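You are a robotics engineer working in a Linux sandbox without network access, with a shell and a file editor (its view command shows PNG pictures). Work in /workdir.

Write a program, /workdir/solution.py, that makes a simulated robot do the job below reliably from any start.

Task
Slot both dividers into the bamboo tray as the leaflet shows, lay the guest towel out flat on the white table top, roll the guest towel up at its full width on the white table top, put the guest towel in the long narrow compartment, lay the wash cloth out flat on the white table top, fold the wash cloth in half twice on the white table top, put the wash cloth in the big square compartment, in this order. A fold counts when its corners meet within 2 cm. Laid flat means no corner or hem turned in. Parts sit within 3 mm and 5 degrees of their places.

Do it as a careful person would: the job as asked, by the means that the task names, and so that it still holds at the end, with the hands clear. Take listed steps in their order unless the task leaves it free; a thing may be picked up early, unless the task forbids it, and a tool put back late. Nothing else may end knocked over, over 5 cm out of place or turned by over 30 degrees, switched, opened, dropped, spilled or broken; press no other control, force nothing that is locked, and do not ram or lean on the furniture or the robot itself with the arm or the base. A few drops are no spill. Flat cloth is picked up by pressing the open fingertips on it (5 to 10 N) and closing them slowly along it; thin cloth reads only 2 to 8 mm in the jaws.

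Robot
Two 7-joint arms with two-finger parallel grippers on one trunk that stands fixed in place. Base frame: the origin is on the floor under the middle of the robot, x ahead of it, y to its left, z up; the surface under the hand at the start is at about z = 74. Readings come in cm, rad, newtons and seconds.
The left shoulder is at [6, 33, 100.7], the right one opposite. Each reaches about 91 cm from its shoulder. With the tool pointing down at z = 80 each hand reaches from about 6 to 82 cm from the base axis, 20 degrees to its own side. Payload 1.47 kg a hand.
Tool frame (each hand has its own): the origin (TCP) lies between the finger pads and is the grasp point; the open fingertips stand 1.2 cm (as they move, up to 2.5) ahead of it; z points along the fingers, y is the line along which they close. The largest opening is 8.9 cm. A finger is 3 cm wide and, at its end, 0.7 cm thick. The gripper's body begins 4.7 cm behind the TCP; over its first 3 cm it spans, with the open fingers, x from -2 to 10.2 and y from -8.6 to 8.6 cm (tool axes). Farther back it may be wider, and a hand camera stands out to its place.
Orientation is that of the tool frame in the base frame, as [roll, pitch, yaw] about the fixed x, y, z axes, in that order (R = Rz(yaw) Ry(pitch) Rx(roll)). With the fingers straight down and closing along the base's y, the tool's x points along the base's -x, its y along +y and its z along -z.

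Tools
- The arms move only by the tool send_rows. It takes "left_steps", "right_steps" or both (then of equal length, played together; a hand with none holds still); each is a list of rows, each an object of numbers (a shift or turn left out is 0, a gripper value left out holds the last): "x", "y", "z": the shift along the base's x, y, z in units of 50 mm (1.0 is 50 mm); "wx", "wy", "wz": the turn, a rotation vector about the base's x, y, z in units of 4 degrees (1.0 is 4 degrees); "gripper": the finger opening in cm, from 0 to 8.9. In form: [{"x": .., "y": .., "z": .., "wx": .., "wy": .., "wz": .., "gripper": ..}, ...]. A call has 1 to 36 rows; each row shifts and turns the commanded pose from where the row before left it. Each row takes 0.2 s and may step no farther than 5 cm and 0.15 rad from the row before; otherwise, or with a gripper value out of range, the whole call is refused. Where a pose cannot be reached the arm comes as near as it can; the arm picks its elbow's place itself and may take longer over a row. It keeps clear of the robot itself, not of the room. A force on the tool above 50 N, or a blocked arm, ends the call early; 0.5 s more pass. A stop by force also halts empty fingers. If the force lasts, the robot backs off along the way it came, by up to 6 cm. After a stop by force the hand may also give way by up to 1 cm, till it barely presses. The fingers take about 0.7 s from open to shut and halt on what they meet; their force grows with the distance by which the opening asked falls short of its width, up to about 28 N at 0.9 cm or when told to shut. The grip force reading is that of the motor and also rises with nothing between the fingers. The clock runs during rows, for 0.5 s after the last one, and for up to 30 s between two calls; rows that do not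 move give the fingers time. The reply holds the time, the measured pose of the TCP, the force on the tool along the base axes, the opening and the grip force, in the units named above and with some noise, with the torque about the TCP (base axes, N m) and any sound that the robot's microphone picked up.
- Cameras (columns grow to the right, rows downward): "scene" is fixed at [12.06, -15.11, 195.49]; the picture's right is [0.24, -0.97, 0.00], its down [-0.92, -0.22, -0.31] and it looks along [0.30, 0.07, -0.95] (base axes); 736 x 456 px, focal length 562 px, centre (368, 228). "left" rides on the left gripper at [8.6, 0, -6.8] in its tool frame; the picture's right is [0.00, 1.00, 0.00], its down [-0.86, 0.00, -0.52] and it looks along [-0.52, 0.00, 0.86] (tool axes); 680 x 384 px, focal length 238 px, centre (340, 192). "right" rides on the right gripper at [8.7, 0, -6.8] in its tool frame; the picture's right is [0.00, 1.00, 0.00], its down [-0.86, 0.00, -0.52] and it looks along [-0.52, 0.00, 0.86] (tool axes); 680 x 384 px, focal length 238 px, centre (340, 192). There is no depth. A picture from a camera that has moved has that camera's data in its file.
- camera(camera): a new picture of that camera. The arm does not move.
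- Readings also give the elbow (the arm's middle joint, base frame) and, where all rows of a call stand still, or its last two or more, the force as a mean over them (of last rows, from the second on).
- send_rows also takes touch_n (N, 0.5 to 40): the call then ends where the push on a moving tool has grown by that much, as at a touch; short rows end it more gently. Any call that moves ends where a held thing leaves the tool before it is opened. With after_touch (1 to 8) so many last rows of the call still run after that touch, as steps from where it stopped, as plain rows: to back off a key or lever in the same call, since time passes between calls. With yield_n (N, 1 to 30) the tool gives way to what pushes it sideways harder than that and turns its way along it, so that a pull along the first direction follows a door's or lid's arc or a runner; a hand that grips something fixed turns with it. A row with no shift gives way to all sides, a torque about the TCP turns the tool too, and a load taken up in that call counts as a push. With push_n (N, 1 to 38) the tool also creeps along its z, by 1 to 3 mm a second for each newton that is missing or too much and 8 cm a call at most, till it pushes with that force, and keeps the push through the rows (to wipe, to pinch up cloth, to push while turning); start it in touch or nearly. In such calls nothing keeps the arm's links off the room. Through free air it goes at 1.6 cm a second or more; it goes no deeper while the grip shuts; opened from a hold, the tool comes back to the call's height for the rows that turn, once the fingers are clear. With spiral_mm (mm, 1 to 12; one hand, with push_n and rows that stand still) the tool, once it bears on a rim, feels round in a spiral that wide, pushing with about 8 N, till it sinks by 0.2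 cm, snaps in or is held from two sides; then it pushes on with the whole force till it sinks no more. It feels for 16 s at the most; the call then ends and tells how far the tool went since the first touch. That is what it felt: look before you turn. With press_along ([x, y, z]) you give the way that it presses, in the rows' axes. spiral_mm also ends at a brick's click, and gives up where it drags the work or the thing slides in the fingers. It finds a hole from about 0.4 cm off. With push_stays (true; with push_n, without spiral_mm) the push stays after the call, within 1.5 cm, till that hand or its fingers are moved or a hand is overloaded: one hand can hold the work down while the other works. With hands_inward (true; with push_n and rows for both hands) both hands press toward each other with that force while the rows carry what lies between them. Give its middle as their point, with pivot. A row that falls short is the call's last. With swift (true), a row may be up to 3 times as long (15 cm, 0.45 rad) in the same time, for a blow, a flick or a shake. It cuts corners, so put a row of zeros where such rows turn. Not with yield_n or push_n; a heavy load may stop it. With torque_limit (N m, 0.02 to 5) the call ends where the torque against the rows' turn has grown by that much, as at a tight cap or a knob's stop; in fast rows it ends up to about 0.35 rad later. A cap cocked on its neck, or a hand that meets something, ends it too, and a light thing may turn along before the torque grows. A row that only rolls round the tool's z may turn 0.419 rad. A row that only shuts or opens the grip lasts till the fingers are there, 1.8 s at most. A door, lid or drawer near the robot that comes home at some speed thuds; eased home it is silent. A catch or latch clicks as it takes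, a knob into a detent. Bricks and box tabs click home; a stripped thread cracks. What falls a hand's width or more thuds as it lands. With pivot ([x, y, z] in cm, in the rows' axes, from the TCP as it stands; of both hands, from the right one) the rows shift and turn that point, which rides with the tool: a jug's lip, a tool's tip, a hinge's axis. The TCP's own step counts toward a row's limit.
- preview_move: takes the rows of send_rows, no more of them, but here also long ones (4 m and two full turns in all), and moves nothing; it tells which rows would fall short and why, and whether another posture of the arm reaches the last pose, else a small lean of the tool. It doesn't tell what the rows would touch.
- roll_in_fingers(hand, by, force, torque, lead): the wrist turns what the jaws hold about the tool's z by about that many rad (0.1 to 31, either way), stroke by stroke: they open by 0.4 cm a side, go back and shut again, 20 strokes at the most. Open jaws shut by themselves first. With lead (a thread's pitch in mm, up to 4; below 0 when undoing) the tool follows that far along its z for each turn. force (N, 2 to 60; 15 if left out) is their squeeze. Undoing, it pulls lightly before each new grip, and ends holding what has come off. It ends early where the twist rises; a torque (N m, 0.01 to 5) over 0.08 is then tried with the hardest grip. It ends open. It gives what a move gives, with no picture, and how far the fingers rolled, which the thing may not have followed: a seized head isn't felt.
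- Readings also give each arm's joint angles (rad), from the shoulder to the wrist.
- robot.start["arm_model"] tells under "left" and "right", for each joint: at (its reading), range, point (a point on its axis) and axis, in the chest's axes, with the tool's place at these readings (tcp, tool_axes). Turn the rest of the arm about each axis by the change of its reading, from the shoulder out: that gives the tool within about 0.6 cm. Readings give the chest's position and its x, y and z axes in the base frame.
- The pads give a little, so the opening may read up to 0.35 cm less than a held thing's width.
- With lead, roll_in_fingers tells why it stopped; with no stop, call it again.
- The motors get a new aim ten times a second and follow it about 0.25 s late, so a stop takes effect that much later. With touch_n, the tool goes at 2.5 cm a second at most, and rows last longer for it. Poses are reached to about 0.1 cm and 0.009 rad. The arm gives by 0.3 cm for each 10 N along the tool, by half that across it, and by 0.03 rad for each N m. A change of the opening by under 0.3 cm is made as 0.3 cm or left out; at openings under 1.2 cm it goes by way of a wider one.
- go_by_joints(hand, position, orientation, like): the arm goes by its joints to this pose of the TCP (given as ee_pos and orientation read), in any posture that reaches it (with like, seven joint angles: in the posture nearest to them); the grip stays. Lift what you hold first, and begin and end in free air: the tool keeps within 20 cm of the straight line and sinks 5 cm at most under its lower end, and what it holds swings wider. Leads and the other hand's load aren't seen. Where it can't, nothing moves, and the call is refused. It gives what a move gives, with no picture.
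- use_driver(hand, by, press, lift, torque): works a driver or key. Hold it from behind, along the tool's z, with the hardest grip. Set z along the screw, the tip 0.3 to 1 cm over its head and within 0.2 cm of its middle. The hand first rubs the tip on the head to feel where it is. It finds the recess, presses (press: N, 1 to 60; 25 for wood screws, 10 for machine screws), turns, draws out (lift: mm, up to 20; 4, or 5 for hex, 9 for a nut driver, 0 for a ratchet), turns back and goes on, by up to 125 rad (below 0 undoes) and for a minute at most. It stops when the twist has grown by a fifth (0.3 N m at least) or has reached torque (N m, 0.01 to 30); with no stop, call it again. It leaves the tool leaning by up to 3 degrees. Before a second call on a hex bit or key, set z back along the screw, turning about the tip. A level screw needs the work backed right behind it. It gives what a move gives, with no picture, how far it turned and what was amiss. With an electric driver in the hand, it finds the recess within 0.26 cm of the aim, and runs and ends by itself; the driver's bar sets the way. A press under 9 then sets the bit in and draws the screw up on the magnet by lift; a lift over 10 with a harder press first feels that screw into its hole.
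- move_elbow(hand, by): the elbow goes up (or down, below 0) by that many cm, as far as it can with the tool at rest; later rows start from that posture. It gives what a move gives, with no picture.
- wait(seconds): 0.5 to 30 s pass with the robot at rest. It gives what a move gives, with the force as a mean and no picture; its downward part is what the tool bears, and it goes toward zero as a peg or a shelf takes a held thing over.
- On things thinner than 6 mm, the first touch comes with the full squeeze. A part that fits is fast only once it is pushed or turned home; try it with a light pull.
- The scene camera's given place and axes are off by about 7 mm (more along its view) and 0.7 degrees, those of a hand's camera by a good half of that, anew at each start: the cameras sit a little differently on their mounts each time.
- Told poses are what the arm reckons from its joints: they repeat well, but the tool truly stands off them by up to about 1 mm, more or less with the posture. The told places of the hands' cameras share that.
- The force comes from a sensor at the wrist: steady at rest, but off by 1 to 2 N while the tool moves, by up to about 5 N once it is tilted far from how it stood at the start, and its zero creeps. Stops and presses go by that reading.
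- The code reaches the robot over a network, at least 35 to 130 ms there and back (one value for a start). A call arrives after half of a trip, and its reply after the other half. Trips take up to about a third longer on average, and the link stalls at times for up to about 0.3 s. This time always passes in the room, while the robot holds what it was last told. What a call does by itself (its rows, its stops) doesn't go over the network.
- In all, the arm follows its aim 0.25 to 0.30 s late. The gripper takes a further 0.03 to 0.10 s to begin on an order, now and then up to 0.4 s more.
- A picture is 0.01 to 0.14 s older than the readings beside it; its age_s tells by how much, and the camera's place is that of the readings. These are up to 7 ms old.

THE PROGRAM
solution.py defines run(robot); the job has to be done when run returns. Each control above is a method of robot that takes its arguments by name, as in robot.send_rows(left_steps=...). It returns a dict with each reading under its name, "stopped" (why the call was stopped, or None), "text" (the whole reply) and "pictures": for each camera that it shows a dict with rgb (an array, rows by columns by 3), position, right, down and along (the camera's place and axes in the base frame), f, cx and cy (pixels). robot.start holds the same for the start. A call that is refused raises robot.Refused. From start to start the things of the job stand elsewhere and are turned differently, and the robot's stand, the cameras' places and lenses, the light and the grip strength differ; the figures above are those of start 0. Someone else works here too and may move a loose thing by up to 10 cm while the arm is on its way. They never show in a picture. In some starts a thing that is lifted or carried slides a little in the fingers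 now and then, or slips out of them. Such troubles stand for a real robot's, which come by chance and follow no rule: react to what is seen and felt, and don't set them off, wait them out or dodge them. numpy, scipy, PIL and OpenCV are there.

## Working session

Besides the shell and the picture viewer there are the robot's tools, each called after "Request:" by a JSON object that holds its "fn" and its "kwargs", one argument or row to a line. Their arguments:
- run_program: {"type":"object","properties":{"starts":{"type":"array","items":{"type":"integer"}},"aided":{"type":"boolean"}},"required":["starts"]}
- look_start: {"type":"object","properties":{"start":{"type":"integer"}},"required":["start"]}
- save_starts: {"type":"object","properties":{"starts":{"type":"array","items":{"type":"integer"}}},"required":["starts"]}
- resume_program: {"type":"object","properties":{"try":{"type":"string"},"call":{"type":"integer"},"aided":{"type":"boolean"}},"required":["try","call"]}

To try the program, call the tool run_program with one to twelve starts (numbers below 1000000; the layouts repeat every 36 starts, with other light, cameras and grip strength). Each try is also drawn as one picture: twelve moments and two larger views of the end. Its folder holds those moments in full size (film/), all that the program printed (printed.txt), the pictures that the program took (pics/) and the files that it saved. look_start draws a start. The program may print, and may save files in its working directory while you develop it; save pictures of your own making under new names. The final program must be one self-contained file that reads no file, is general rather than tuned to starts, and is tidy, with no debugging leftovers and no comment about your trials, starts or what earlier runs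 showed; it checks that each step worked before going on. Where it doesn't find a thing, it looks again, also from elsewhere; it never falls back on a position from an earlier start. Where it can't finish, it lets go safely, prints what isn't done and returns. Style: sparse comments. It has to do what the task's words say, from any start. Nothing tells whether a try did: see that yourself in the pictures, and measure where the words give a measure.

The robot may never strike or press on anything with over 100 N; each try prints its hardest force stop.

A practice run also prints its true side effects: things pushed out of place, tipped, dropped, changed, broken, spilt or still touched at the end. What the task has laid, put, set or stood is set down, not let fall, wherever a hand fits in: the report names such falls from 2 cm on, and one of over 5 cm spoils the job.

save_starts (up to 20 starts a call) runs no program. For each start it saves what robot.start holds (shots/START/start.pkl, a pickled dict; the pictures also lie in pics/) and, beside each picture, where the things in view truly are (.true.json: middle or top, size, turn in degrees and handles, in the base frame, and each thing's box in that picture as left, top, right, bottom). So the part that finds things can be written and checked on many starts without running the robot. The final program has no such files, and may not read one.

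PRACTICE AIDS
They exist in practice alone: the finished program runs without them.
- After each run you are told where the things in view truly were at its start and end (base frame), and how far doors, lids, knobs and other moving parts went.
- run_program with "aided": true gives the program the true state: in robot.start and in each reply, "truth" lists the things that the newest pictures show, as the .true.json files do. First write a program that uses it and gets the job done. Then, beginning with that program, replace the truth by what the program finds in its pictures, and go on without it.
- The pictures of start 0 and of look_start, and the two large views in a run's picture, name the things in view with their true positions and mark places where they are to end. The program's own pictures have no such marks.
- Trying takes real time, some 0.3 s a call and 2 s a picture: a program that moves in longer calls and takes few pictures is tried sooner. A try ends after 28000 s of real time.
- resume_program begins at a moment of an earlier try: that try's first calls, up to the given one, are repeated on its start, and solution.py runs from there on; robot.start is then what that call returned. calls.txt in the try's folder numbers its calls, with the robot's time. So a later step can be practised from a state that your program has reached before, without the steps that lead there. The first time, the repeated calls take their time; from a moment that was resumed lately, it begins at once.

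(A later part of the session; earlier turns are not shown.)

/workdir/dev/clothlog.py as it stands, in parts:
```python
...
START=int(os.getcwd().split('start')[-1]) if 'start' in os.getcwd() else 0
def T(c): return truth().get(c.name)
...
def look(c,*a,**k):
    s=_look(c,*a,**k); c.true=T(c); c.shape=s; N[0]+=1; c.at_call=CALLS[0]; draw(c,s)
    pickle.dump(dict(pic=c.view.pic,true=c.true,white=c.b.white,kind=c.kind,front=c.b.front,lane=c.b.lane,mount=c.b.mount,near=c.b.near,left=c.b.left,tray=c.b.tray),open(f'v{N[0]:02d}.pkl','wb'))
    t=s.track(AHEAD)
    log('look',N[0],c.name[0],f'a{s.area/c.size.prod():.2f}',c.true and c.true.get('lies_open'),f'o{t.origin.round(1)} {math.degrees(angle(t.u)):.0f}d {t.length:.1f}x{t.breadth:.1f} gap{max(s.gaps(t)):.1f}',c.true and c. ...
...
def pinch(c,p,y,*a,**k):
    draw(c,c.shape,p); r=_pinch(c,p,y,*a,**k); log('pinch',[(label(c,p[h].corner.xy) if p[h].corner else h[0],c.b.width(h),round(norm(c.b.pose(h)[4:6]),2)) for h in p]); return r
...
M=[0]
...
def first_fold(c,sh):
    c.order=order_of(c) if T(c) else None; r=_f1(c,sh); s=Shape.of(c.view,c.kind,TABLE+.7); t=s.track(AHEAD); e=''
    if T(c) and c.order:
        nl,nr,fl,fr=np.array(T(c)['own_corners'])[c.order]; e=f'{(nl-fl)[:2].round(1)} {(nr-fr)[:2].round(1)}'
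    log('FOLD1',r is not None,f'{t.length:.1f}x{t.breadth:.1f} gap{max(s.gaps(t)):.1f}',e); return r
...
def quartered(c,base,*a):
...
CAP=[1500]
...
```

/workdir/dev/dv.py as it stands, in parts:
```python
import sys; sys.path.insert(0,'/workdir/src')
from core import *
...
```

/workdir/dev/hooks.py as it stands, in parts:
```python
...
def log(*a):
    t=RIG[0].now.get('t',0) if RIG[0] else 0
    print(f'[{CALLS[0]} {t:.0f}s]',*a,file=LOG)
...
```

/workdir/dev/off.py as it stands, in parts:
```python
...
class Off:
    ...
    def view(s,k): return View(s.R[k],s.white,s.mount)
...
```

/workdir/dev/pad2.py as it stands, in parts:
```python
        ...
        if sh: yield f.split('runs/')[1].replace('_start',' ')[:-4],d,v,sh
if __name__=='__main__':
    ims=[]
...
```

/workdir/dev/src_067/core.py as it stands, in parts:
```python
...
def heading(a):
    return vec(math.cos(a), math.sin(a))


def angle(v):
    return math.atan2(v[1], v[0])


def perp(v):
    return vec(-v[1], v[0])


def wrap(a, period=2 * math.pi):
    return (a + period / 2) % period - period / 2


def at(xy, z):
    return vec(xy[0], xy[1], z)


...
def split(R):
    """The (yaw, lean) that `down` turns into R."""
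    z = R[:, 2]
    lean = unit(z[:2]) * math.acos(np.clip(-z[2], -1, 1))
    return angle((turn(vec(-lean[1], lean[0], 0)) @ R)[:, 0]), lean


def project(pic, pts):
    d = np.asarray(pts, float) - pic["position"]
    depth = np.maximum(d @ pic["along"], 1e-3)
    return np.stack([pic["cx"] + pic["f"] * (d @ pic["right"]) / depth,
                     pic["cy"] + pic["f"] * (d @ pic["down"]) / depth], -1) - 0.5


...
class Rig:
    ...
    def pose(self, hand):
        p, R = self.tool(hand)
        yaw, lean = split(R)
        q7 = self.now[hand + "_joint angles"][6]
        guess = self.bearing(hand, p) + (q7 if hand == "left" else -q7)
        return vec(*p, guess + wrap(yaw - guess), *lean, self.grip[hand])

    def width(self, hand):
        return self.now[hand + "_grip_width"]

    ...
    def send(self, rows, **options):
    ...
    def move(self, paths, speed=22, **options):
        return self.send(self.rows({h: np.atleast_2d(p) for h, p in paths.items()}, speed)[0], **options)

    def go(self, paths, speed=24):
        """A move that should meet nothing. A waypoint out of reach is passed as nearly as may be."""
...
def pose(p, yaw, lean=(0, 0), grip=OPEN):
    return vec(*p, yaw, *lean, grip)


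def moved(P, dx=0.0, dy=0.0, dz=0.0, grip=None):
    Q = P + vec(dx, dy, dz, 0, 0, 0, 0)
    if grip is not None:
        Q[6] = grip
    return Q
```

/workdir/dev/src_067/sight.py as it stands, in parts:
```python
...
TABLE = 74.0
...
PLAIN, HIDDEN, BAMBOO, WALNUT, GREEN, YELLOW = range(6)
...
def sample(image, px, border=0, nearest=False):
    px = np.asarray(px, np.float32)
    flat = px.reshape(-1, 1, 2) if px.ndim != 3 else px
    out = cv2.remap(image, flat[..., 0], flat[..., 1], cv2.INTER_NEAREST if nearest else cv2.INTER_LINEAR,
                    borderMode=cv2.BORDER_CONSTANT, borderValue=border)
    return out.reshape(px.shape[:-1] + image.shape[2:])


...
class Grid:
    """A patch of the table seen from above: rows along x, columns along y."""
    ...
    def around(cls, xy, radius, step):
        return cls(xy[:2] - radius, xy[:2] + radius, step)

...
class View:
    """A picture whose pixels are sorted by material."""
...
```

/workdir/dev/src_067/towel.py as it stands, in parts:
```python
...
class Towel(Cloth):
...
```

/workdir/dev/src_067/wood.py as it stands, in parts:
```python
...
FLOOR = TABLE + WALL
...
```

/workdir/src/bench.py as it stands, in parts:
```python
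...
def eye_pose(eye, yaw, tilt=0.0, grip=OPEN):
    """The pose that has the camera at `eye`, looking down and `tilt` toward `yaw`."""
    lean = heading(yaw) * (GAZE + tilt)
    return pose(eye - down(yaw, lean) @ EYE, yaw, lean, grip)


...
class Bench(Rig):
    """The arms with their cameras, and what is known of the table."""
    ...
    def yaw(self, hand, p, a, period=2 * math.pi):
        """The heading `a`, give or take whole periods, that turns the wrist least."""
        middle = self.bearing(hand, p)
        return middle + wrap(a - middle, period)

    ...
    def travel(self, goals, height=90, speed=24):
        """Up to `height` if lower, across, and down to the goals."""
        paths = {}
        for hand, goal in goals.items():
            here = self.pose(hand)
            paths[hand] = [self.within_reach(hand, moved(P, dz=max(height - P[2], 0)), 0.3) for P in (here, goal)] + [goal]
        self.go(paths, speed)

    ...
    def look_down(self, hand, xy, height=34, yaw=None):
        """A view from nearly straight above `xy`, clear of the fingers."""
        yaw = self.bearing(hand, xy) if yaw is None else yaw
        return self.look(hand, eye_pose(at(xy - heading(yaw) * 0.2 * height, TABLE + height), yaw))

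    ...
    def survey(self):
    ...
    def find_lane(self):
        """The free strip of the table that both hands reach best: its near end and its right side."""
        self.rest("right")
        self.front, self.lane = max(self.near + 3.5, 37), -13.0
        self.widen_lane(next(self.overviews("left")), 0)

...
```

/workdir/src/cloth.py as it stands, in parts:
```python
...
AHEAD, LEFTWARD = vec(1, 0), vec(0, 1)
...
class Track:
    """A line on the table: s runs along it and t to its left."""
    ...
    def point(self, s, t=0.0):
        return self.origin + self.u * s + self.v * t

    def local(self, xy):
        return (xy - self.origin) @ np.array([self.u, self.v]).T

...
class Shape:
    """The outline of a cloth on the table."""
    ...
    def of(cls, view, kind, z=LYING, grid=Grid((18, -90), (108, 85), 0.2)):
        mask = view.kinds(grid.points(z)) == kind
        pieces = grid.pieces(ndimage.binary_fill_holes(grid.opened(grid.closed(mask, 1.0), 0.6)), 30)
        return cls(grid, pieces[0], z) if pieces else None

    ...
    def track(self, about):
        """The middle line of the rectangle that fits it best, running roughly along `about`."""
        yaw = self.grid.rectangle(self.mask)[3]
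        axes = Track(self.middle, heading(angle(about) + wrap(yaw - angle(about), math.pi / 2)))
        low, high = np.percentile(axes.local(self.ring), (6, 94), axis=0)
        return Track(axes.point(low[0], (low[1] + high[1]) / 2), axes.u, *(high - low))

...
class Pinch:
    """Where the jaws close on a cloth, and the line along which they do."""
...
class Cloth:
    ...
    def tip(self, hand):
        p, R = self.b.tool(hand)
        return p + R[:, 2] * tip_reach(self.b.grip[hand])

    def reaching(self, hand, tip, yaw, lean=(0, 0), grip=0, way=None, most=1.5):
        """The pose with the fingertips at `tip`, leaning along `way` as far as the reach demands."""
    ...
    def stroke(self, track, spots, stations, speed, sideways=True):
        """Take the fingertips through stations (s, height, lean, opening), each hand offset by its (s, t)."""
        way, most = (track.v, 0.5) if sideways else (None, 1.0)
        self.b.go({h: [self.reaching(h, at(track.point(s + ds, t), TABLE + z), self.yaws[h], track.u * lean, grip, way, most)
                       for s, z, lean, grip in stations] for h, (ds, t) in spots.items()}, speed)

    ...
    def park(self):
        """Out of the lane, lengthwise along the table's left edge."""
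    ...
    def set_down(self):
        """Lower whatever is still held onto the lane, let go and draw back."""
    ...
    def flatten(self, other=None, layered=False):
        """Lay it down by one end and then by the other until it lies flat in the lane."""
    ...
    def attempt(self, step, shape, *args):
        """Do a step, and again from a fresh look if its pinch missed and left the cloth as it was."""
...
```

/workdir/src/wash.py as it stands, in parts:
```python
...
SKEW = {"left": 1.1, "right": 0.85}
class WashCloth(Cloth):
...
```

```bash
cd /workdir; cat > dev/x_fac.py <<'E'
from clothlog import *
import wash
H='right'
def st4(c): nl,nr,fl,fr=np.array(T(c)['own_corners'])[c.order]; return np.array([fr,nr,nl,fl])
def stack(c,sh): loc=sh.track(LEFTWARD).local(st4(c)[:,:2]); return loc-loc[1:3].mean(0)
def mx(c): return distance.pdist(st4(c)[:,:2]).max()
def close(c,sh,base):
    b=c.b; tr=sh.track(LEFTWARD); k=tr.point(1,1-tr.breadth/2); v=b.look(H,eye_pose(at(k,base+20),b.pose(H)[3]),88)
    pickle.dump(dict(top=v.raw,far=c.view.raw,white=b.white[H],mount=b.mount[H],stack=st4(c),base=base,place=c.place),open(f'n{M[0]:02d}.pkl','wb'))
def ridge(c,sh,spot,base):
    b=c.b; track=sh.track(LEFTWARD); line=Track(track.point(track.length/2),track.v); yaw=b.yaw(H,line.origin,angle(line.v),math.pi)
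    def over(s,z):
        u=heading(angle(line.u)+wrap(b.tray.yaw-angle(line.u),math.pi/2))
        return c.reaching(H,at(Track(b.tray.p[:2],u).point(spot[0]+.5+s,spot[1]),FLOOR+z),yaw+wrap(angle(u)-angle(line.u)),way=perp(u))
    c.pinch({H:Pinch(line.point(*spot),line.u)},{H:yaw},8.0,6,push=8); c.w=b.width(H); z=c.tip(H)[2]-base
    c.stroke(line,{H:spot},[(0,3,0,0),(0,16,0,0)],8)
    b.go({H:over(-8,16)},16); b.go({H:[over(-8,8.5),over(-5,6.5),over(-1.5,3.5),over(0,z+.3)]},8)
    b.send({H:[{}]+[{"gripper":float(g)} for g in np.linspace(c.w,8.5,8)[1:]]+[{}]},push_n=8)
    b.go({H:moved(b.pose(H),dz=8)},10)
def brush(c,sh,spot,base,g0=1.5):
    b=c.b; track=sh.track(LEFTWARD); line=Track(track.point(track.length/2),track.v); yaw=b.yaw(H,line.origin,angle(line.v),math.pi)
    P=lambda z:c.reaching(H,at(line.point(*spot),base+z),yaw,grip=g0,way=line.v)
    b.travel({H:P(5)},88); b.move({H:P(0)},touch_n=4); c.w=g0
    b.send({H:[{}]+[{"gripper":float(g)} for g in np.linspace(g0,7,8)[1:]]+[{}]},push_n=8)
    b.go({H:moved(b.pose(H),dz=8)},10)
SPOTS={'V':(1.5,1.0),'A':(0.3,1.0),'B':(1.5,3.3),'C':(0.3,3.3)}
SK=[(1.1,1.1),(0.85,1.25)]
def measure(c,sh,tag,k,a,m):
    b=c.b; c.place=b.tray.p[:2]; c.view=b.look_down(H,c.place,30); r=c.quartered(FLOOR,1.05,12) is not None
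    sh=Shape.of(c.view,c.kind,FLOOR+1.6); tr=sh.track(LEFTWARD); d=stack(c,sh)-a
    log('STOWED',tag,k,r,'%.1f>%.1f'%(m,mx(c)),'w',c.w,'%.1fx%.1f'%(tr.length,tr.breadth),'top %.1f'%(T(c)['top_z']-FLOOR),'ds',d[:,0].round(1),'dt',d[:,1].round(1),'img',M[0])
    close(c,sh,FLOOR); return sh
def run(robot):
    b=Bench(robot); t=Towel(b); c=WashCloth(b); CAP[0]=760
    try:
        b.survey(); b.find_lane(); t.park(); i=START//2
        for n in range(5):
            sh=c.flatten(t,n>0); l,r=SK[(START+n)%2]; wash.SKEW.update(left=l,right=r); log('SKEW',l,r)
            try:
                sh=c.first_fold(sh)
                if not sh and Shape.of(c.view,c.kind).track(AHEAD).length>15: continue
                sh=sh or Shape.of(c.view,c.kind,TABLE+.7)
                c.attempt(c.second_fold,sh); sh=Shape.of(c.view,c.kind,TABLE+1.6); base=TABLE; close(c,sh,base)
                for k in range(3):
                    if mx(c)>3.3 or b.now['t']>CAP[0]+60: break
                    v='VABC'[i%4]; i+=1; a,m=stack(c,sh),mx(c); ridge(c,sh,SPOTS[v],base); base=FLOOR; sh=measure(c,sh,v,k,a,m)
                    if k!=1:
                        a,m=stack(c,sh),mx(c); brush(c,sh,(SPOTS[v][0],4.3),base); sh=measure(c,sh,'brush'+v,k,a,m)
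                if b.now['t']>CAP[0]-200: break
            except (Slipped,Blocked) as e: log('EXC',str(e)[:60]); c.set_down()
    except Failed as e: log('FAILED',e)
E
cat > solution.py <<'E'
import sys; sys.path[:0]=['/workdir/dev']
from x_fac import run
E
cd /tmp && python3 -c "
import sys; sys.path[:0]=['/workdir/dev']
import x_fac"
```

```text
(no output)
```

Request:
{"fn": "run_program", "kwargs": {
  "starts": [1344,1345,1346,1347,1348,1349,1350,1351,1352,1353,1354,1355],
  "aided": true
}}

```text
start 1344: the program ran to its end; ended at 792 s after 318 calls; force stops 0; side effects: none; picture: runs/076_start1344/film.png
truly, at the start (base frame, cm): bamboo tray middle [50.0, -46.8, 76.2], turned 5.0 degrees; long divider middle [61.3, -9.8, 76.9], turned -74.0 degrees; short divider middle [56.9, -11.1, 76.9], turned -74.0 degrees; guest towel middle [43.6, 32.7, 76.2], its own corners [[32.5, 28.4, 74.4], [44.0, 22.9, 77.3], [57.7, 23.8, 74.4], [35.3, 35.2, 79.1]], 28% lying open; long narrow compartment top [40.0, -47.6, 74.6], turned 5.0 degrees; wash cloth middle [72.4, 24.6, 76.1], its own corners [[81.7, 14.8, 74.3], [74.0, 26.9, 74.3], [71.8, 35.1, 74.8], [65.6, 18.2, 74.8]], 30% lying open; big square compartment top [55.5, -52.9, 74.6], turned 5.0 degrees; divider rack middle [59.5, -11.1, 74.9], turned -74.0 degrees
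truly, at the end (base frame, cm): bamboo tray middle [50.0, -46.8, 76.2], turned 5.0 degrees; long divider middle [61.3, -9.8, 76.9], turned -74.0 degrees; short divider middle [56.9, -11.1, 76.9], turned -74.0 degrees; guest towel middle [78.7, 53.9, 75.7], its own corners [[69.5, 41.9, 74.6], [82.7, 44.1, 77.5], [93.1, 47.8, 74.8], [70.3, 55.9, 78.5]], 34% lying open; white table top top [64.0, -5.0, 74.0], turned -90.0 degrees; long narrow compartment top [39.9, -47.6, 74.6], turned 5.0 degrees; wash cloth middle [51.7, 22.1, 74.4], its own corners [[41.1, 35.2, 74.3], [64.2, 35.9, 75.7], [64.9, 9.1, 74.3], [44.1, 7.7, 74.3]], 88% lying open; big square compartment top [55.5, -52.9, 74.6], turned 5.0 degrees; divider rack middle [59.5, -11.1, 74.9], turned -74.0 degrees

start 1345: the program ran to its end; ended at 791 s after 315 calls; force stops 0; side effects: none; picture: runs/076_start1345/film.png
truly, at the start (base frame, cm): bamboo tray middle [44.6, -59.5, 76.2], turned 160.0 degrees; long divider middle [55.1, -18.5, 76.9], turned -93.0 degrees; short divider middle [50.5, -18.3, 76.9], turned -93.0 degrees; guest towel middle [37.4, 24.9, 76.1], its own corners [[26.5, 23.3, 74.5], [39.3, 16.1, 74.3], [47.4, 12.3, 74.8], [29.0, 29.3, 79.8]], 29% lying open; white table top top [59.0, -15.0, 74.0], turned -90.0 degrees; long narrow compartment top [54.0, -63.0, 74.6], turned 160.0 degrees; wash cloth middle [64.8, 16.9, 75.9], its own corners [[71.9, 5.8, 74.3], [66.9, 18.5, 74.3], [64.8, 28.1, 74.3], [54.8, 10.6, 74.8]], 33% lying open; big square compartment top [42.1, -51.7, 74.6], turned 160.0 degrees; divider rack middle [52.9, -19.2, 74.9], turned -93.0 degrees
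truly, at the end (base frame, cm): bamboo tray middle [44.6, -59.5, 76.2], turned 160.0 degrees; long divider middle [55.1, -18.5, 76.9], turned -93.0 degrees; short divider middle [50.5, -18.3, 76.9], turned -93.0 degrees; guest towel middle [74.3, 45.6, 75.5], its own corners [[61.7, 35.4, 74.5], [79.2, 35.2, 74.5], [83.2, 34.7, 74.8], [66.0, 46.6, 77.9]], 37% lying open; white table top top [59.0, -15.0, 74.0], turned -90.0 degrees; long narrow compartment top [54.0, -63.0, 74.6], turned 160.0 degrees; wash cloth middle [52.4, 17.3, 74.3], its own corners [[65.2, 3.6, 75.7], [67.0, 29.8, 74.3], [39.9, 31.8, 74.8], [38.3, 4.3, 74.3]], 100% lying open; big square compartment top [42.1, -51.7, 74.6], turned 160.0 degrees; divider rack middle [52.9, -19.2, 74.9], turned -93.0 degrees

start 1346: the program ran to its end; ended at 781 s after 309 calls; force stops 0; side effects: none; picture: runs/076_start1346/film.png
truly, at the start (base frame, cm): bamboo tray middle [46.4, -46.8, 76.2], turned -172.0 degrees; long divider middle [66.9, -12.0, 76.9], turned -91.0 degrees; short divider middle [62.3, -11.9, 76.9], turned -91.0 degrees; guest towel middle [36.8, 25.7, 76.2], its own corners [[25.5, 22.2, 74.5], [38.1, 15.3, 77.4], [49.0, 15.5, 74.7], [27.8, 28.0, 78.1]], 29% lying open; white table top top [59.0, -10.0, 74.0], turned -90.0 degrees; long narrow compartment top [56.4, -45.4, 74.6], turned -172.0 degrees; wash cloth middle [68.9, 21.9, 76.0], its own corners [[77.9, 12.2, 74.3], [71.0, 23.8, 74.3], [68.9, 32.3, 74.9], [62.0, 15.9, 74.7]], 31% lying open; big square compartment top [40.5, -41.1, 74.6], turned -172.0 degrees; divider rack middle [64.8, -12.7, 74.9], turned -91.0 degrees
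truly, at the end (base frame, cm): bamboo tray middle [46.4, -46.8, 76.2], turned -172.0 degrees; long divider middle [66.9, -12.0, 76.9], turned -91.0 degrees; short divider middle [62.3, -11.9, 76.9], turned -91.0 degrees; guest towel middle [73.7, 52.1, 75.5], its own corners [[62.6, 39.9, 74.5], [75.4, 41.8, 77.1], [85.5, 44.2, 74.7], [65.4, 51.3, 77.0]], 35% lying open; white table top top [59.0, -10.0, 74.0], turned -90.0 degrees; long narrow compartment top [56.4, -45.4, 74.6], turned -172.0 degrees; wash cloth middle [45.7, 18.7, 74.7], its own corners [[52.7, 5.6, 74.3], [52.0, 4.9, 75.7], [51.1, 32.2, 75.3], [52.4, 32.3, 74.3]], 50% lying open; big square compartment top [40.5, -41.1, 74.6], turned -172.0 degrees; divider rack middle [64.8, -12.7, 74.9], turned -91.0 degrees

start 1347: the program ran to its end; ended at 603 s after 243 calls; force stops 0; side effects: none; picture: runs/076_start1347/film.png
truly, at the start (base frame, cm): bamboo tray middle [49.8, -34.6, 76.2], turned -9.0 degrees; long divider middle [75.4, -0.2, 76.9], turned -80.0 degrees; short divider middle [70.9, -0.9, 76.9], turned -80.0 degrees; guest towel middle [42.2, 45.4, 76.2], its own corners [[31.0, 41.8, 74.4], [45.3, 35.6, 76.8], [54.6, 35.0, 74.6], [33.8, 48.6, 78.9]], 29% lying open; white table top top [64.0, 5.0, 74.0], turned -90.0 degrees; long narrow compartment top [39.9, -33.1, 74.6], turned -9.0 degrees; wash cloth middle [74.1, 36.8, 76.0], its own corners [[76.8, 23.7, 74.3], [76.8, 37.3, 74.3], [79.1, 45.8, 74.5], [62.2, 35.3, 74.8]], 32% lying open; big square compartment top [53.8, -41.8, 74.6], turned -9.0 degrees
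truly, at the end (base frame, cm): bamboo tray middle [49.8, -34.7, 76.2], turned -9.0 degrees; long divider middle [75.4, -0.2, 76.9], turned -80.0 degrees; short divider middle [70.9, -0.9, 76.9], turned -80.0 degrees; guest towel middle [79.4, 64.1, 75.6], its own corners [[64.8, 53.7, 74.7], [81.5, 54.9, 76.8], [92.2, 55.8, 74.7], [70.8, 65.5, 76.6]], 37% lying open; white table top top [64.0, 5.0, 74.0], turned -90.0 degrees; long narrow compartment top [39.9, -33.1, 74.6], turned -9.0 degrees; wash cloth middle [53.7, -33.3, 76.3], its own corners [[58.3, -41.8, 76.0], [62.7, -24.3, 75.0], [55.0, -41.9, 76.8], [55.6, -43.1, 75.8]], 30% lying open; big square compartment top [53.8, -41.8, 74.6], turned -9.0 degrees; leaflet middle [81.5, -41.1, 87.3], turned -86.0 degrees

start 1348: the program ran to its end; ended at 798 s after 314 calls; force stops 0; side effects: none; picture: runs/076_start1348/film.png
truly, at the start (base frame, cm): bamboo tray middle [42.2, -54.4, 76.2], turned 0.0 degrees; long divider middle [54.1, -16.9, 76.9], turned -101.0 degrees; short divider middle [49.6, -16.0, 76.9], turned -101.0 degrees; guest towel middle [38.3, 23.4, 76.1], its own corners [[27.1, 19.6, 74.4], [41.3, 13.3, 76.9], [51.3, 13.6, 74.6], [30.1, 26.5, 78.9]], 29% lying open; white table top top [59.0, -15.0, 74.0], turned -90.0 degrees; long narrow compartment top [32.2, -54.4, 74.6], turned 0.0 degrees; wash cloth middle [68.8, 13.2, 75.9], its own corners [[73.5, 1.1, 74.3], [71.2, 14.1, 74.3], [71.8, 24.3, 74.3], [57.5, 9.3, 74.8]], 34% lying open; big square compartment top [47.3, -60.9, 74.6], turned 0.0 degrees; divider rack middle [51.9, -17.2, 74.9], turned -101.0 degrees
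truly, at the end (base frame, cm): bamboo tray middle [42.2, -54.4, 76.2], turned 0.0 degrees; long divider middle [54.1, -16.9, 76.9], turned -101.0 degrees; short divider middle [49.6, -16.0, 76.9], turned -101.0 degrees; guest towel middle [72.1, 46.0, 75.8], its own corners [[65.1, 32.8, 74.4], [79.1, 38.5, 77.3], [86.7, 40.8, 74.6], [63.3, 45.4, 78.6]], 33% lying open; white table top top [59.0, -15.0, 74.0], turned -90.0 degrees; long narrow compartment top [32.2, -54.4, 74.6], turned 0.0 degrees; wash cloth middle [55.6, 16.9, 74.5], its own corners [[39.9, 27.3, 74.5], [47.6, 0.5, 74.3], [69.4, 7.0, 74.3], [65.8, 31.9, 76.3]], 88% lying open; big square compartment top [47.3, -60.9, 74.6], turned 0.0 degrees; divider rack middle [51.9, -17.2, 74.9], turned -101.0 degrees

start 1349: the program ran to its end; ended at 776 s after 296 calls; force stops 0; side effects: none; picture: runs/076_start1349/film.png
truly, at the start (base frame, cm): bamboo tray middle [45.7, -37.9, 76.2], turned -6.0 degrees; long divider middle [79.9, -5.0, 76.5], turned 83.0 degrees; short divider middle [57.4, -3.4, 76.9], turned -76.0 degrees; guest towel middle [37.4, 35.3, 76.1], its own corners [[27.1, 29.7, 74.4], [41.8, 25.9, 77.0], [50.4, 27.1, 74.9], [29.8, 38.8, 76.8]], 29% lying open; white table top top [59.0, 0.0, 74.0], turned -90.0 degrees; long narrow compartment top [35.7, -36.8, 74.6], turned -6.0 degrees; wash cloth middle [64.2, 30.9, 76.1], its own corners [[71.9, 19.9, 74.3], [66.1, 32.9, 74.3], [64.2, 41.6, 74.8], [56.6, 25.8, 74.8]], 29% lying open; big square compartment top [50.1, -44.9, 74.6], turned -6.0 degrees; divider rack middle [60.0, -3.5, 74.9], turned -76.0 degrees
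truly, at the end (base frame, cm): bamboo tray middle [45.7, -37.9, 76.2], turned -6.0 degrees; long divider middle [79.9, -5.0, 76.5], turned 83.0 degrees; short divider middle [57.4, -3.4, 76.9], turned -76.0 degrees; guest towel middle [76.8, 61.4, 75.4], its own corners [[57.4, 65.5, 74.5], [75.9, 50.0, 78.2], [91.5, 52.7, 74.6], [70.8, 65.5, 77.2]], 43% lying open; white table top top [59.0, 0.0, 74.0], turned -90.0 degrees; long narrow compartment top [35.7, -36.8, 74.6], turned -6.0 degrees; wash cloth middle [45.2, 26.7, 74.6], its own corners [[50.4, 40.4, 75.2], [52.9, 13.1, 75.6], [53.3, 14.2, 74.5], [50.1, 41.4, 74.3]], 52% lying open; big square compartment top [50.1, -44.9, 74.6], turned -6.0 degrees; divider rack middle [60.0, -3.5, 74.9], turned -76.0 degrees

start 1350: the program ran to its end; ended at 860 s after 350 calls; force stops 0; side effects: none; picture: runs/076_start1350/film.png
truly, at the start (base frame, cm): bamboo tray middle [61.1, -45.3, 76.2], turned -6.0 degrees; long divider middle [73.3, -8.7, 76.9], turned -76.0 degrees; short divider middle [68.8, -9.8, 76.9], turned -76.0 degrees; guest towel middle [51.8, 32.5, 76.1], its own corners [[40.5, 29.1, 74.5], [50.9, 22.5, 76.7], [64.0, 22.5, 74.8], [43.1, 34.7, 78.0]], 29% lying open; white table top top [74.0, -5.0, 74.0], turned -90.0 degrees; long narrow compartment top [51.1, -44.2, 74.6], turned -6.0 degrees; wash cloth middle [83.3, 23.8, 76.0], its own corners [[86.3, 10.5, 74.3], [86.1, 24.5, 74.2], [88.7, 33.0, 74.4], [72.3, 22.2, 74.8]], 33% lying open; big square compartment top [65.4, -52.3, 74.6], turned -6.0 degrees; divider rack middle [71.4, -9.9, 74.9], turned -76.0 degrees
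truly, at the end (base frame, cm): bamboo tray middle [61.1, -45.3, 76.2], turned -6.0 degrees; long divider middle [73.3, -8.7, 76.9], turned -76.0 degrees; short divider middle [68.8, -9.8, 76.9], turned -76.0 degrees; guest towel middle [80.0, 55.5, 75.5], its own corners [[68.3, 44.3, 74.6], [81.1, 45.6, 77.2], [93.9, 47.3, 74.6], [70.6, 57.3, 76.6]], 36% lying open; white table top top [74.0, -5.0, 74.0], turned -90.0 degrees; wash cloth middle [61.9, -45.9, 76.0], its own corners [[67.8, -52.8, 75.9], [68.3, -51.1, 76.9], [70.0, -50.6, 74.9], [69.0, -51.6, 75.7]], 26% lying open; big square compartment top [65.4, -52.3, 74.6], turned -6.0 degrees; leaflet middle [93.1, -49.6, 87.3], turned -86.0 degrees; divider rack middle [71.4, -9.9, 74.9], turned -76.0 degrees

start 1351: the program ran to its end; ended at 779 s after 308 calls; force stops 0; side effects: none; picture: runs/076_start1351/film.png
truly, at the start (base frame, cm): bamboo tray middle [45.8, -53.0, 76.2], turned -4.0 degrees; long divider middle [67.1, -22.0, 76.9], turned -97.0 degrees; short divider middle [62.5, -21.4, 76.9], turned -97.0 degrees; guest towel middle [36.2, 20.9, 76.1], its own corners [[25.5, 16.3, 74.5], [40.0, 11.2, 76.9], [49.0, 11.9, 74.7], [27.7, 23.6, 78.4]], 29% lying open; white table top top [59.0, -15.0, 74.0], turned -90.0 degrees; long narrow compartment top [35.8, -52.3, 74.6], turned -4.0 degrees; wash cloth middle [64.7, 12.8, 76.0], its own corners [[72.7, 2.0, 74.3], [67.0, 14.9, 74.2], [65.6, 23.3, 74.6], [55.3, 7.7, 74.8]], 30% lying open; big square compartment top [50.4, -59.9, 74.6], turned -4.0 degrees; divider rack middle [64.9, -22.5, 74.9], turned -97.0 degrees
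truly, at the end (base frame, cm): bamboo tray middle [45.8, -53.0, 76.2], turned -4.0 degrees; long divider middle [67.1, -22.0, 76.9], turned -97.0 degrees; short divider middle [62.5, -21.4, 76.9], turned -97.0 degrees; guest towel middle [72.5, 45.1, 75.9], its own corners [[67.8, 32.2, 74.6], [79.1, 36.1, 75.0], [85.7, 39.1, 74.8], [63.7, 43.9, 78.6]], 32% lying open; white table top top [59.0, -15.0, 74.0], turned -90.0 degrees; long narrow compartment top [35.8, -52.3, 74.6], turned -4.0 degrees; wash cloth middle [50.2, 12.2, 74.4], its own corners [[37.1, -1.9, 74.3], [36.4, 25.4, 74.6], [60.2, 26.2, 74.3], [60.6, -1.2, 74.3]], 94% lying open; big square compartment top [50.4, -59.9, 74.6], turned -4.0 degrees; divider rack middle [64.9, -22.5, 74.9], turned -97.0 degrees

start 1352: the program ran to its end; ended at 751 s after 308 calls; force stops 0; side effects: none; picture: runs/076_start1352/film.png
truly, at the start (base frame, cm): bamboo tray middle [46.5, -47.4, 76.2], turned -90.0 degrees; long divider middle [59.9, -8.9, 76.9], turned -100.0 degrees; short divider middle [55.3, -8.1, 76.9], turned -100.0 degrees; guest towel middle [38.5, 25.0, 76.1], its own corners [[27.2, 20.9, 74.5], [42.8, 17.4, 76.2], [52.5, 15.8, 74.6], [30.2, 28.2, 78.7]], 29% lying open; white table top top [59.0, -10.0, 74.0], turned -90.0 degrees; long narrow compartment top [46.5, -37.3, 74.6], turned -90.0 degrees; wash cloth middle [65.6, 24.9, 76.0], its own corners [[76.1, 16.9, 74.3], [67.1, 27.5, 74.2], [62.8, 35.9, 74.3], [58.8, 15.4, 74.8]], 33% lying open; big square compartment top [39.9, -52.4, 74.6], turned -90.0 degrees; divider rack middle [57.7, -9.3, 74.9], turned -100.0 degrees
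truly, at the end (base frame, cm): bamboo tray middle [46.5, -47.4, 76.2], turned -90.0 degrees; long divider middle [59.9, -8.9, 76.9], turned -100.0 degrees; short divider middle [55.3, -8.1, 76.9], turned -100.0 degrees; guest towel middle [72.0, 50.0, 75.9], its own corners [[66.6, 36.6, 74.6], [79.0, 44.4, 77.9], [83.3, 41.9, 74.4], [62.9, 50.8, 78.0]], 31% lying open; white table top top [59.0, -10.0, 74.0], turned -90.0 degrees; long narrow compartment top [46.5, -37.3, 74.6], turned -90.0 degrees; wash cloth middle [46.1, -47.6, 76.0], its own corners [[51.5, -53.1, 77.4], [54.0, -53.0, 75.4], [51.3, -54.9, 75.8], [51.4, -54.4, 76.3]], 26% lying open; big square compartment top [39.9, -52.4, 74.6], turned -90.0 degrees; leaflet middle [77.4, -55.7, 87.3], turned -89.0 degrees

start 1353: the program ran to its end; ended at 785 s after 323 calls; force stops 0; side effects: none; picture: runs/076_start1353/film.png
truly, at the start (base frame, cm): bamboo tray middle [46.9, -47.9, 76.2], turned 91.0 degrees; long divider middle [59.3, -9.1, 76.9], turned -108.0 degrees; short divider middle [54.9, -7.7, 76.9], turned -108.0 degrees; guest towel middle [38.5, 21.6, 76.2], its own corners [[27.6, 17.3, 74.4], [39.5, 13.7, 74.9], [51.4, 11.8, 74.4], [30.0, 24.5, 78.9]], 27% lying open; white table top top [59.0, -10.0, 74.0], turned -90.0 degrees; long narrow compartment top [47.1, -58.0, 74.6], turned 91.0 degrees; wash cloth middle [65.8, 18.5, 76.1], its own corners [[73.5, 7.5, 74.3], [67.7, 20.5, 74.3], [65.9, 29.0, 74.9], [58.3, 13.2, 74.8]], 29% lying open; big square compartment top [53.4, -42.8, 74.6], turned 91.0 degrees; divider rack middle [57.1, -9.2, 74.9], turned -108.0 degrees
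truly, at the end (base frame, cm): bamboo tray middle [46.9, -47.9, 76.2], turned 91.0 degrees; long divider middle [59.3, -9.1, 76.9], turned -108.0 degrees; short divider middle [54.9, -7.7, 76.9], turned -108.0 degrees; guest towel middle [73.0, 51.4, 75.8], its own corners [[56.6, 44.0, 74.6], [79.2, 42.7, 77.2], [80.9, 40.5, 74.3], [64.8, 55.8, 77.8]], 36% lying open; white table top top [59.0, -10.0, 74.0], turned -90.0 degrees; long narrow compartment top [47.1, -58.0, 74.6], turned 91.0 degrees; wash cloth middle [57.9, 21.7, 75.1], its own corners [[58.0, 24.9, 74.3], [66.3, 12.4, 74.3], [66.6, 11.0, 74.8], [65.0, 37.6, 74.3]], 52% lying open; big square compartment top [53.4, -42.8, 74.6], turned 91.0 degrees; divider rack middle [57.1, -9.2, 74.9], turned -108.0 degrees

start 1354: the program ran to its end; ended at 846 s after 342 calls; force stops 0; side effects: none; picture: runs/076_start1354/film.png
truly, at the start (base frame, cm): bamboo tray middle [51.4, -50.9, 76.2], turned 3.0 degrees; long divider middle [77.6, -14.1, 76.5], turned 86.0 degrees; short divider middle [61.6, -17.9, 76.9], turned -112.0 degrees; guest towel middle [43.4, 24.2, 76.2], its own corners [[32.5, 20.1, 74.5], [42.8, 14.6, 76.3], [56.6, 14.9, 74.5], [34.7, 26.4, 79.3]], 28% lying open; white table top top [64.0, -15.0, 74.0], turned -90.0 degrees; long narrow compartment top [41.3, -51.4, 74.6], turned 3.0 degrees; wash cloth middle [71.6, 15.8, 75.9], its own corners [[78.6, 4.5, 74.3], [73.8, 17.3, 74.3], [71.9, 26.9, 74.3], [61.3, 10.7, 74.8]], 32% lying open; big square compartment top [56.8, -57.1, 74.6], turned 3.0 degrees
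truly, at the end (base frame, cm): bamboo tray middle [51.4, -50.9, 76.2], turned 3.0 degrees; long divider middle [77.8, -14.6, 76.5], turned 84.0 degrees; short divider middle [61.6, -17.9, 76.9], turned -112.0 degrees; guest towel middle [76.6, 45.6, 75.8], its own corners [[68.8, 32.9, 74.6], [77.6, 36.4, 76.8], [91.1, 40.7, 74.7], [69.1, 43.8, 79.6]], 32% lying open; wash cloth middle [52.0, -51.1, 76.1], its own corners [[57.3, -57.0, 76.9], [58.5, -56.9, 75.1], [57.1, -58.4, 75.4], [56.9, -58.6, 76.0]], 26% lying open; big square compartment top [56.8, -57.1, 74.6], turned 3.0 degrees; leaflet middle [81.6, -57.6, 87.3], turned -95.0 degrees; divider rack middle [63.6, -19.5, 74.9], turned -112.0 degrees

start 1355: the program ran to its end; ended at 784 s after 306 calls; force stops 0; side effects: none; picture: runs/076_start1355/film.png
truly, at the start (base frame, cm): bamboo tray middle [52.6, -50.1, 76.2], turned -82.0 degrees; long divider middle [60.9, -4.1, 76.9], turned -77.0 degrees; short divider middle [56.4, -5.1, 76.9], turned -77.0 degrees; guest towel middle [45.6, 36.1, 76.2], its own corners [[34.5, 32.1, 74.4], [48.2, 26.7, 77.2], [57.9, 26.0, 74.9], [37.0, 38.7, 78.6]], 29% lying open; white table top top [64.0, 0.0, 74.0], turned -90.0 degrees; long narrow compartment top [51.2, -40.1, 74.6], turned -82.0 degrees; wash cloth middle [71.8, 27.1, 75.9], its own corners [[77.2, 15.3, 74.3], [74.1, 28.7, 74.2], [73.8, 38.1, 74.3], [60.7, 22.5, 74.8]], 33% lying open; big square compartment top [46.8, -56.0, 74.6], turned -82.0 degrees; divider rack middle [59.0, -5.3, 74.9], turned -77.0 degrees
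truly, at the end (base frame, cm): bamboo tray middle [52.5, -50.1, 76.2], turned -82.0 degrees; long divider middle [60.9, -4.1, 76.9], turned -77.0 degrees; short divider middle [56.4, -5.1, 76.9], turned -77.0 degrees; guest towel middle [79.7, 57.7, 75.6], its own corners [[70.2, 46.0, 74.6], [81.9, 47.9, 77.4], [92.4, 49.6, 74.8], [71.1, 59.4, 77.6]], 35% lying open; white table top top [64.0, 0.0, 74.0], turned -90.0 degrees; long narrow compartment top [51.1, -40.1, 74.6], turned -82.0 degrees; wash cloth middle [54.9, 28.7, 74.3], its own corners [[69.6, 15.9, 74.7], [67.7, 42.6, 75.4], [40.3, 41.9, 74.3], [42.8, 14.2, 74.3]], 98% lying open; big square compartment top [46.8, -56.0, 74.6], turned -82.0 degrees; divider rack middle [59.0, -5.3, 74.9], turned -77.0 degrees
```

```bash
cd /workdir; cat > dev/fac.py <<'E'
import re,glob,sys,numpy as np,collections
np.set_printoptions(precision=1,suppress=True,linewidth=200,floatmode='fixed',sign=' ')
nums=lambda s:[float(x) for x in re.findall(r'-?\d+\.\d*',s)]
R=collections.defaultdict(list)
for d in sorted(glob.glob(f'/workdir/runs/{sys.argv[1]}_start*')):
    for l in open(d+'/log.txt'):
        if 'SKEW' in l: sk=l.split('SKEW')[1].strip()
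        if 'FOLD1' in l and len(nums(l))>6: R['F1 '+sk].append(nums(l)[-4:])
        if 'TIDY' in l and 'max' in l: R['T2 '+sk].append(nums(l.split('max')[1]))
        if 'STOWED' in l:
            v=l.split('STOWED')[1].split(); n=nums(l.split('STOWED')[1]); R['S '+v[0][:5]].append(n)
for k in sorted(R):
    a=np.array(R[k]); print(k,len(a),'med',np.median(a,0),'\n      mad',np.median(abs(a-np.median(a,0)),0)*1.48)
    if k[0]=='S': print('      change',np.sort(a[:,1]-a[:,0]))
    if k[0]=='T': print('      max',np.sort(a[:,0]))
E
python3 dev/fac.py 076
```

```text
F1 0.85 1.25 10 med [ 0.3 -1.0 -0.4 -0.9] 
      mad [ 0.3  0.1  0.2  0.3]
F1 1.1 1.1 6 med [ 0.8 -1.3 -0.7 -1.1] 
      mad [ 0.5  0.5  0.5  0.4]
S A 10 med [ 2.0  2.4  2.1 14.4 12.9  4.7  0.1  0.1 -0.1 -0.2 -0.2  0.1 -0.1 -0.1] 
      mad [ 0.4  1.2  0.2  0.2  0.6  0.6  0.4  0.1  0.1  0.1  0.6  0.1  0.1  0.3]
      change [-0.3 -0.2 -0.1 -0.1  0.0  0.0  0.2  1.0  1.4 17.0]
S B 9 med [ 1.8  2.4  2.2 14.3 13.3  4.3  0.0  0.0  0.0 -0.2  0.0  0.1 -0.1  0.3] 
      mad [ 0.4  1.0  0.1  0.1  0.6  0.4  0.1  0.0  0.0  0.1  0.6  0.1  0.1  0.1]
      change [-0.3 -0.1 -0.1 -0.1  0.0  0.3  0.5  1.8  1.8]
S C 7 med [ 2.1  2.0  2.0 14.3 13.6  4.4  0.1  0.0  0.0 -0.1 -0.2  0.0  0.0 -0.3] 
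      mad [ 0.9  0.4  0.1  0.6  0.6  0.6  0.3  0.1  0.1  0.3  0.7  0.1  0.1  0.3]
      change [-1.2  0.0  0.1  0.3  0.5  0.5  1.2]
S V 8 med [ 1.9  2.7  2.1 14.3 13.5  3.8  0.2  0.0  0.0  0.1 -0.3  0.0  0.0  0.1] 
      mad [ 0.4  0.7  0.1  0.4  0.5  0.3  0.2  0.1  0.1  0.1  0.6  0.1  0.1  0.3]
      change [ 0.0  0.2  0.2  0.4  0.4  0.7  0.9  1.1]
S brush 22 med [ 2.4  2.4  1.5 14.4 13.9  3.8  0.1  0.0  0.0  0.1 -0.1  0.0  0.0 -0.2] 
      mad [ 1.0  0.6  0.0  0.2  0.4  0.4  0.1  0.0  0.0  0.1  0.1  0.1  0.1  0.1]
      change [-0.7 -0.2 -0.1 -0.1 -0.1  0.0  0.0  0.0  0.0  0.1  0.1  0.1  0.2  0.2  0.2  0.2  0.2  0.5  0.6  0.9  1.1  1.3]
T2 0.85 1.25 10 med [ 1.8  1.1  0.2  0.0  1.6  0.0  0.6  0.6  0.2] 
      mad [ 0.3  0.3  0.2  0.0  0.3  0.0  0.4  0.3  0.4]
      max [ 1.4  1.4  1.6  1.7  1.8  1.8  1.9  2.0  2.1  2.1]
T2 1.1 1.1 6 med [ 1.8  1.2  0.0  0.1  1.4  0.0  0.4  0.5  0.6] 
      mad [ 0.5  0.1  0.0  0.1  0.6  0.0  0.3  0.4  0.5]
      max [ 1.3  1.5  1.7  1.8  4.0  7.4]
```

```bash
cd /workdir; for d in runs/076_*; do grep -h "STOWED" $d/log.txt | sed "s/.*STOWED/${d: -2}/; s/  */ /g; s/\[ /[/g; s/ \]/]/g; s/False/F/; s/True/T/; s/ img / m/"; done | grep -v brush | sort -k2,2 -k3,3; grep -h "STOP\|EXC\|FAILED" runs/076_*/log.txt | cut -c1-150 | grep -v "time cap" | head
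```

```text
46 A 0 F 1.8>1.6 w 2.05 14.4x12.5 top 4.7 ds [0.6 0.1 -0.1 -0.2] dt [-0.3 0.2 -0.2 0.3] m3
47 A 0 F 2.0>19.0 w 1.37 19.3x14.2 top 5.6 ds [17.3 1.3 -1.3 -1.7] dt [-1.4 -0.8 0.8 1.] m2
54 A 0 F 1.9>1.6 w 2.03 14.5x12.5 top 4.6 ds [0.1 -0.1 0.1 -0.2] dt [0.1 0.1 -0.1 -0.1] m3
55 A 0 F 1.4>2.4 w 1.93 14.2x12.8 top 4.7 ds [-0.2 0.1 -0.1 0.4] dt [-1.2 -0.1 0.1 -0.2] m2
44 A 1 F 2.1>2.0 w 1.97 14.6x12.9 top 4.4 ds [-0.1 0. -0. -0.1] dt [0.4 -0. 0. -0.3] m4
45 A 1 F 1.6>1.5 w 2.32 14.3x12.6 top 5.0 ds [0.4 0. -0. -0.] dt [-0.7 -0.1 0.1 -0.2] m4
52 A 1 F 2.0>3.4 w 2.08 14.2x13.5 top 4.1 ds [0.9 -0. 0. -0.5] dt [-0.9 0.1 -0.1 0.1] m4
53 A 1 F 2.4>2.4 w 2.21 14.2x13.3 top 3.8 ds [-0.1 -0. 0. -0.2] dt [0. 0.1 -0.1 0.5] m4
50 A 2 F 3.0>3.2 w 2.06 13.7x13.7 top 4.2 ds [0. 0.1 -0.1 -0.1] dt [-0.2 -0. 0. -0.] m5
51 A 2 F 3.2>3.2 w 2.56 14.9x12.4 top 5.2 ds [-0.2 0.2 -0.2 -0.2] dt [-0.2 0.1 -0.1 -0.6] m5
48 B 0 T 1.3>3.1 w 2.05 14.0x14.1 top 3.3 ds [1. -0.2 0.2 -0.3] dt [2.5 0.1 -0.1 -0.1] m2
49 B 0 T 1.8>1.7 w 2.01 14.2x13.4 top 4.0 ds [-0.1 -0. 0. -0.5] dt [0.4 0.2 -0.2 0.3] m2
50 B 0 F 1.4>3.2 w 2.13 14.3x12.8 top 5.1 ds [0.7 0.4 -0.4 -0.2] dt [-1. -0.4 0.4 0.7] m8
52 B 0 F 2.1>2.4 w 2.31 14.2x13.7 top 3.9 ds [0.1 -0.2 0.2 -0.2] dt [-1.2 -0.2 0.2 0.3] m6
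54 B 1 F 1.8>1.5 w 2.24 14.6x13.4 top 4.3 ds [0. -0. 0. -0.2] dt [-0.2 0.1 -0.1 0.3] m5
55 B 1 F 2.3>2.8 w 2.27 14.3x13.1 top 4.6 ds [-0.2 -0. 0. 0.4] dt [0. 0.1 -0.1 0.4] m4
44 B 2 F 2.0>1.9 w 2.23 14.7x12.9 top 4.5 ds [0. -0. 0. -0.] dt [-0.1 -0. 0. 0.4] m5
45 B 2 F 1.5>1.4 w 2.48 14.2x13.3 top 4.6 ds [-0.6 -0.3 0.3 -0.2] dt [1.5 0.1 -0.1 -0.1] m5
53 B 2 T 2.4>2.4 w 2.31 14.5x12.9 top 4.1 ds [0.1 -0. 0. -0.1] dt [0.1 -0. 0. -0.] m5
50 C 0 F 1.8>1.9 w 1.96 13.4x14.0 top 4.1 ds [-1.2 0.1 -0.1 0.6] dt [-0.2 -0.1 0.1 -0.5] m2
51 C 0 F 2.1>2.6 w 1.88 14.9x13.6 top 4.6 ds [0.3 0.1 -0.1 -0.3] dt [-0.3 -0. 0. -0.3] m2
48 C 1 F 3.2>4.4 w 2.0 14.2x12.7 top 5.2 ds [0.2 0. -0. -0.1] dt [1.6 0.2 -0.2 -0.5] m4
49 C 1 T 1.5>2.0 w 1.92 14.5x14.0 top 2.6 ds [0.4 -0.1 0.1 0.2] dt [-0.7 0.1 -0.1 -0.] m4
52 C 1 T 2.3>2.3 w 2.08 13.7x13.6 top 3.9 ds [-0.5 -0. 0. -0.3] dt [-0.2 0.1 -0.1 0.5] m8
54 C 2 F 1.5>1.8 w 2.27 14.3x12.9 top 4.4 ds [0.1 -0.1 0.1 0.1] dt [-0.7 -0.1 0.1 -0.1] m6
55 C 2 F 2.8>1.6 w 2.72 14.7x12.0 top 4.8 ds [0.1 0.1 -0.1 -0.6] dt [0.6 -0. 0. -0.6] m5
44 V 0 F 1.5>1.9 w 2.03 14.6x13.9 top 2.9 ds [0. 0.2 -0.2 0.2] dt [0.1 -0.1 0.1 -0.1] m2
45 V 0 T 1.6>1.6 w 2.19 14.2x13.6 top 3.7 ds [0.2 -0.1 0.1 0.1] dt [0.1 0. -0. -0.2] m2
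52 V 0 T 1.7>1.9 w 2.12 14.2x14.1 top 3.3 ds [0.1 -0.1 0.1 -0.] dt [-0. -0. 0. 0.2] m2
53 V 0 F 1.7>2.4 w 1.81 14.4x13.4 top 3.8 ds [0.9 -0.1 0.1 0.3] dt [-1.6 0.1 -0.1 0.6] m2
50 V 1 F 2.8>3.0 w 2.59 13.5x13.3 top 3.9 ds [0.3 0. -0. 0.2] dt [-0.4 -0.1 0.1 -0.2] m4
51 V 1 F 2.8>3.2 w 2.28 15.2x12.3 top 4.9 ds [-0. 0.1 -0.1 -0.1] dt [-0.3 -0.3 0.3 -0.] m4
49 V 2 F 2.0>3.1 w 2.05 14.6x13.9 top 4.0 ds [-0.1 -0. 0. 0.] dt [-0.8 -0. 0. 0.3] m5
52 V 2 F 2.3>3.2 w 2.16 13.8x13.2 top 4.1 ds [0.7 -0. 0. 0.] dt [-0.7 0. -0. 0.1] m9
[253 618s] EXC stopped in row 4 (right hand): the held thing left the tool;
[84 192s] STOP {} out of reach (array([30.04, 28.4 , 79.39]), array([-0.4,  0. , -0.1])) (array([30.48,  7.29, 79.45]), array([0.3, 0.4, 0. ]))
[69 136s] STOP {} out of reach (array([43.24, 28.32, 85.59]), array([-6.2,  3.4, -6.8]))
[70 136s] STOP {} out of reach (array([43.28, 28.32, 85.6 ]), array([-6.3,  3.3, -6.7]))
```

```bash
cd /workdir/dev; cat > near1.py <<'E'
import sys,glob,pickle,re; sys.path[:0]=['/workdir/src','/workdir/dev']
from wash import *
from dv import grid as mosaic
np.set_printoptions(precision=1,suppress=True,linewidth=200,floatmode='fixed',sign=' ')
def load(pats):
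    for f in sorted(g for p in pats for g in glob.glob(f'/workdir/runs/{p}_start*/n*.pkl')):
        d=pickle.load(open(f,'rb'))
        far=View(d['far'],d['white'],d['mount']); sh=Shape.of(far,YELLOW,d['base']+1.6,Grid.around(d['place'],17,.1))
        if sh: yield f.split('runs/')[1].replace('_start',' ')[:-4],d,View(d['top'],d['white'],d['mount']),sh,far
if __name__=='__main__':
    ims=[]
    for n,d,v,sh,far in load(['076']):
        m=distance.pdist(d['stack'][:,:2]).max()
        if m>3.3: continue
        tr=sh.track(LEFTWARD); k=20; o=tr.point(0,-tr.breadth/2); z=d['base']+1.6
        S,Tt=np.meshgrid(np.arange(5,-2,-1/k),np.arange(-2,5,1/k)); P=np.dstack([o[0]+S*tr.u[0]+Tt*tr.v[0],o[1]+S*tr.u[1]+Tt*tr.v[1],S*0+z])
        l=sample(v.light,project(v.pic,P)); l=np.clip(170+(l-np.median(l[90:,:50]))*300,0,255).astype(np.uint8); im=np.dstack([l]*3)
        for (s,t),col in zip(Track(o,tr.u).local(d['stack'][:,:2]),((255,0,0),(0,200,0),(0,0,255),(255,0,255))): cv2.circle(im,(int((5-s)*k),int((t+2)*k)),2,col,-1)
        cv2.putText(im,n[6:]+' %.1f'%m,(3,134),0,.45,(255,0,0),1); ims.append((m,im))
    mosaic([i for m,i in sorted(ims,key=lambda r:r[0])],10,140)
E
python3 near1.py
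```

```text
(no output)
```

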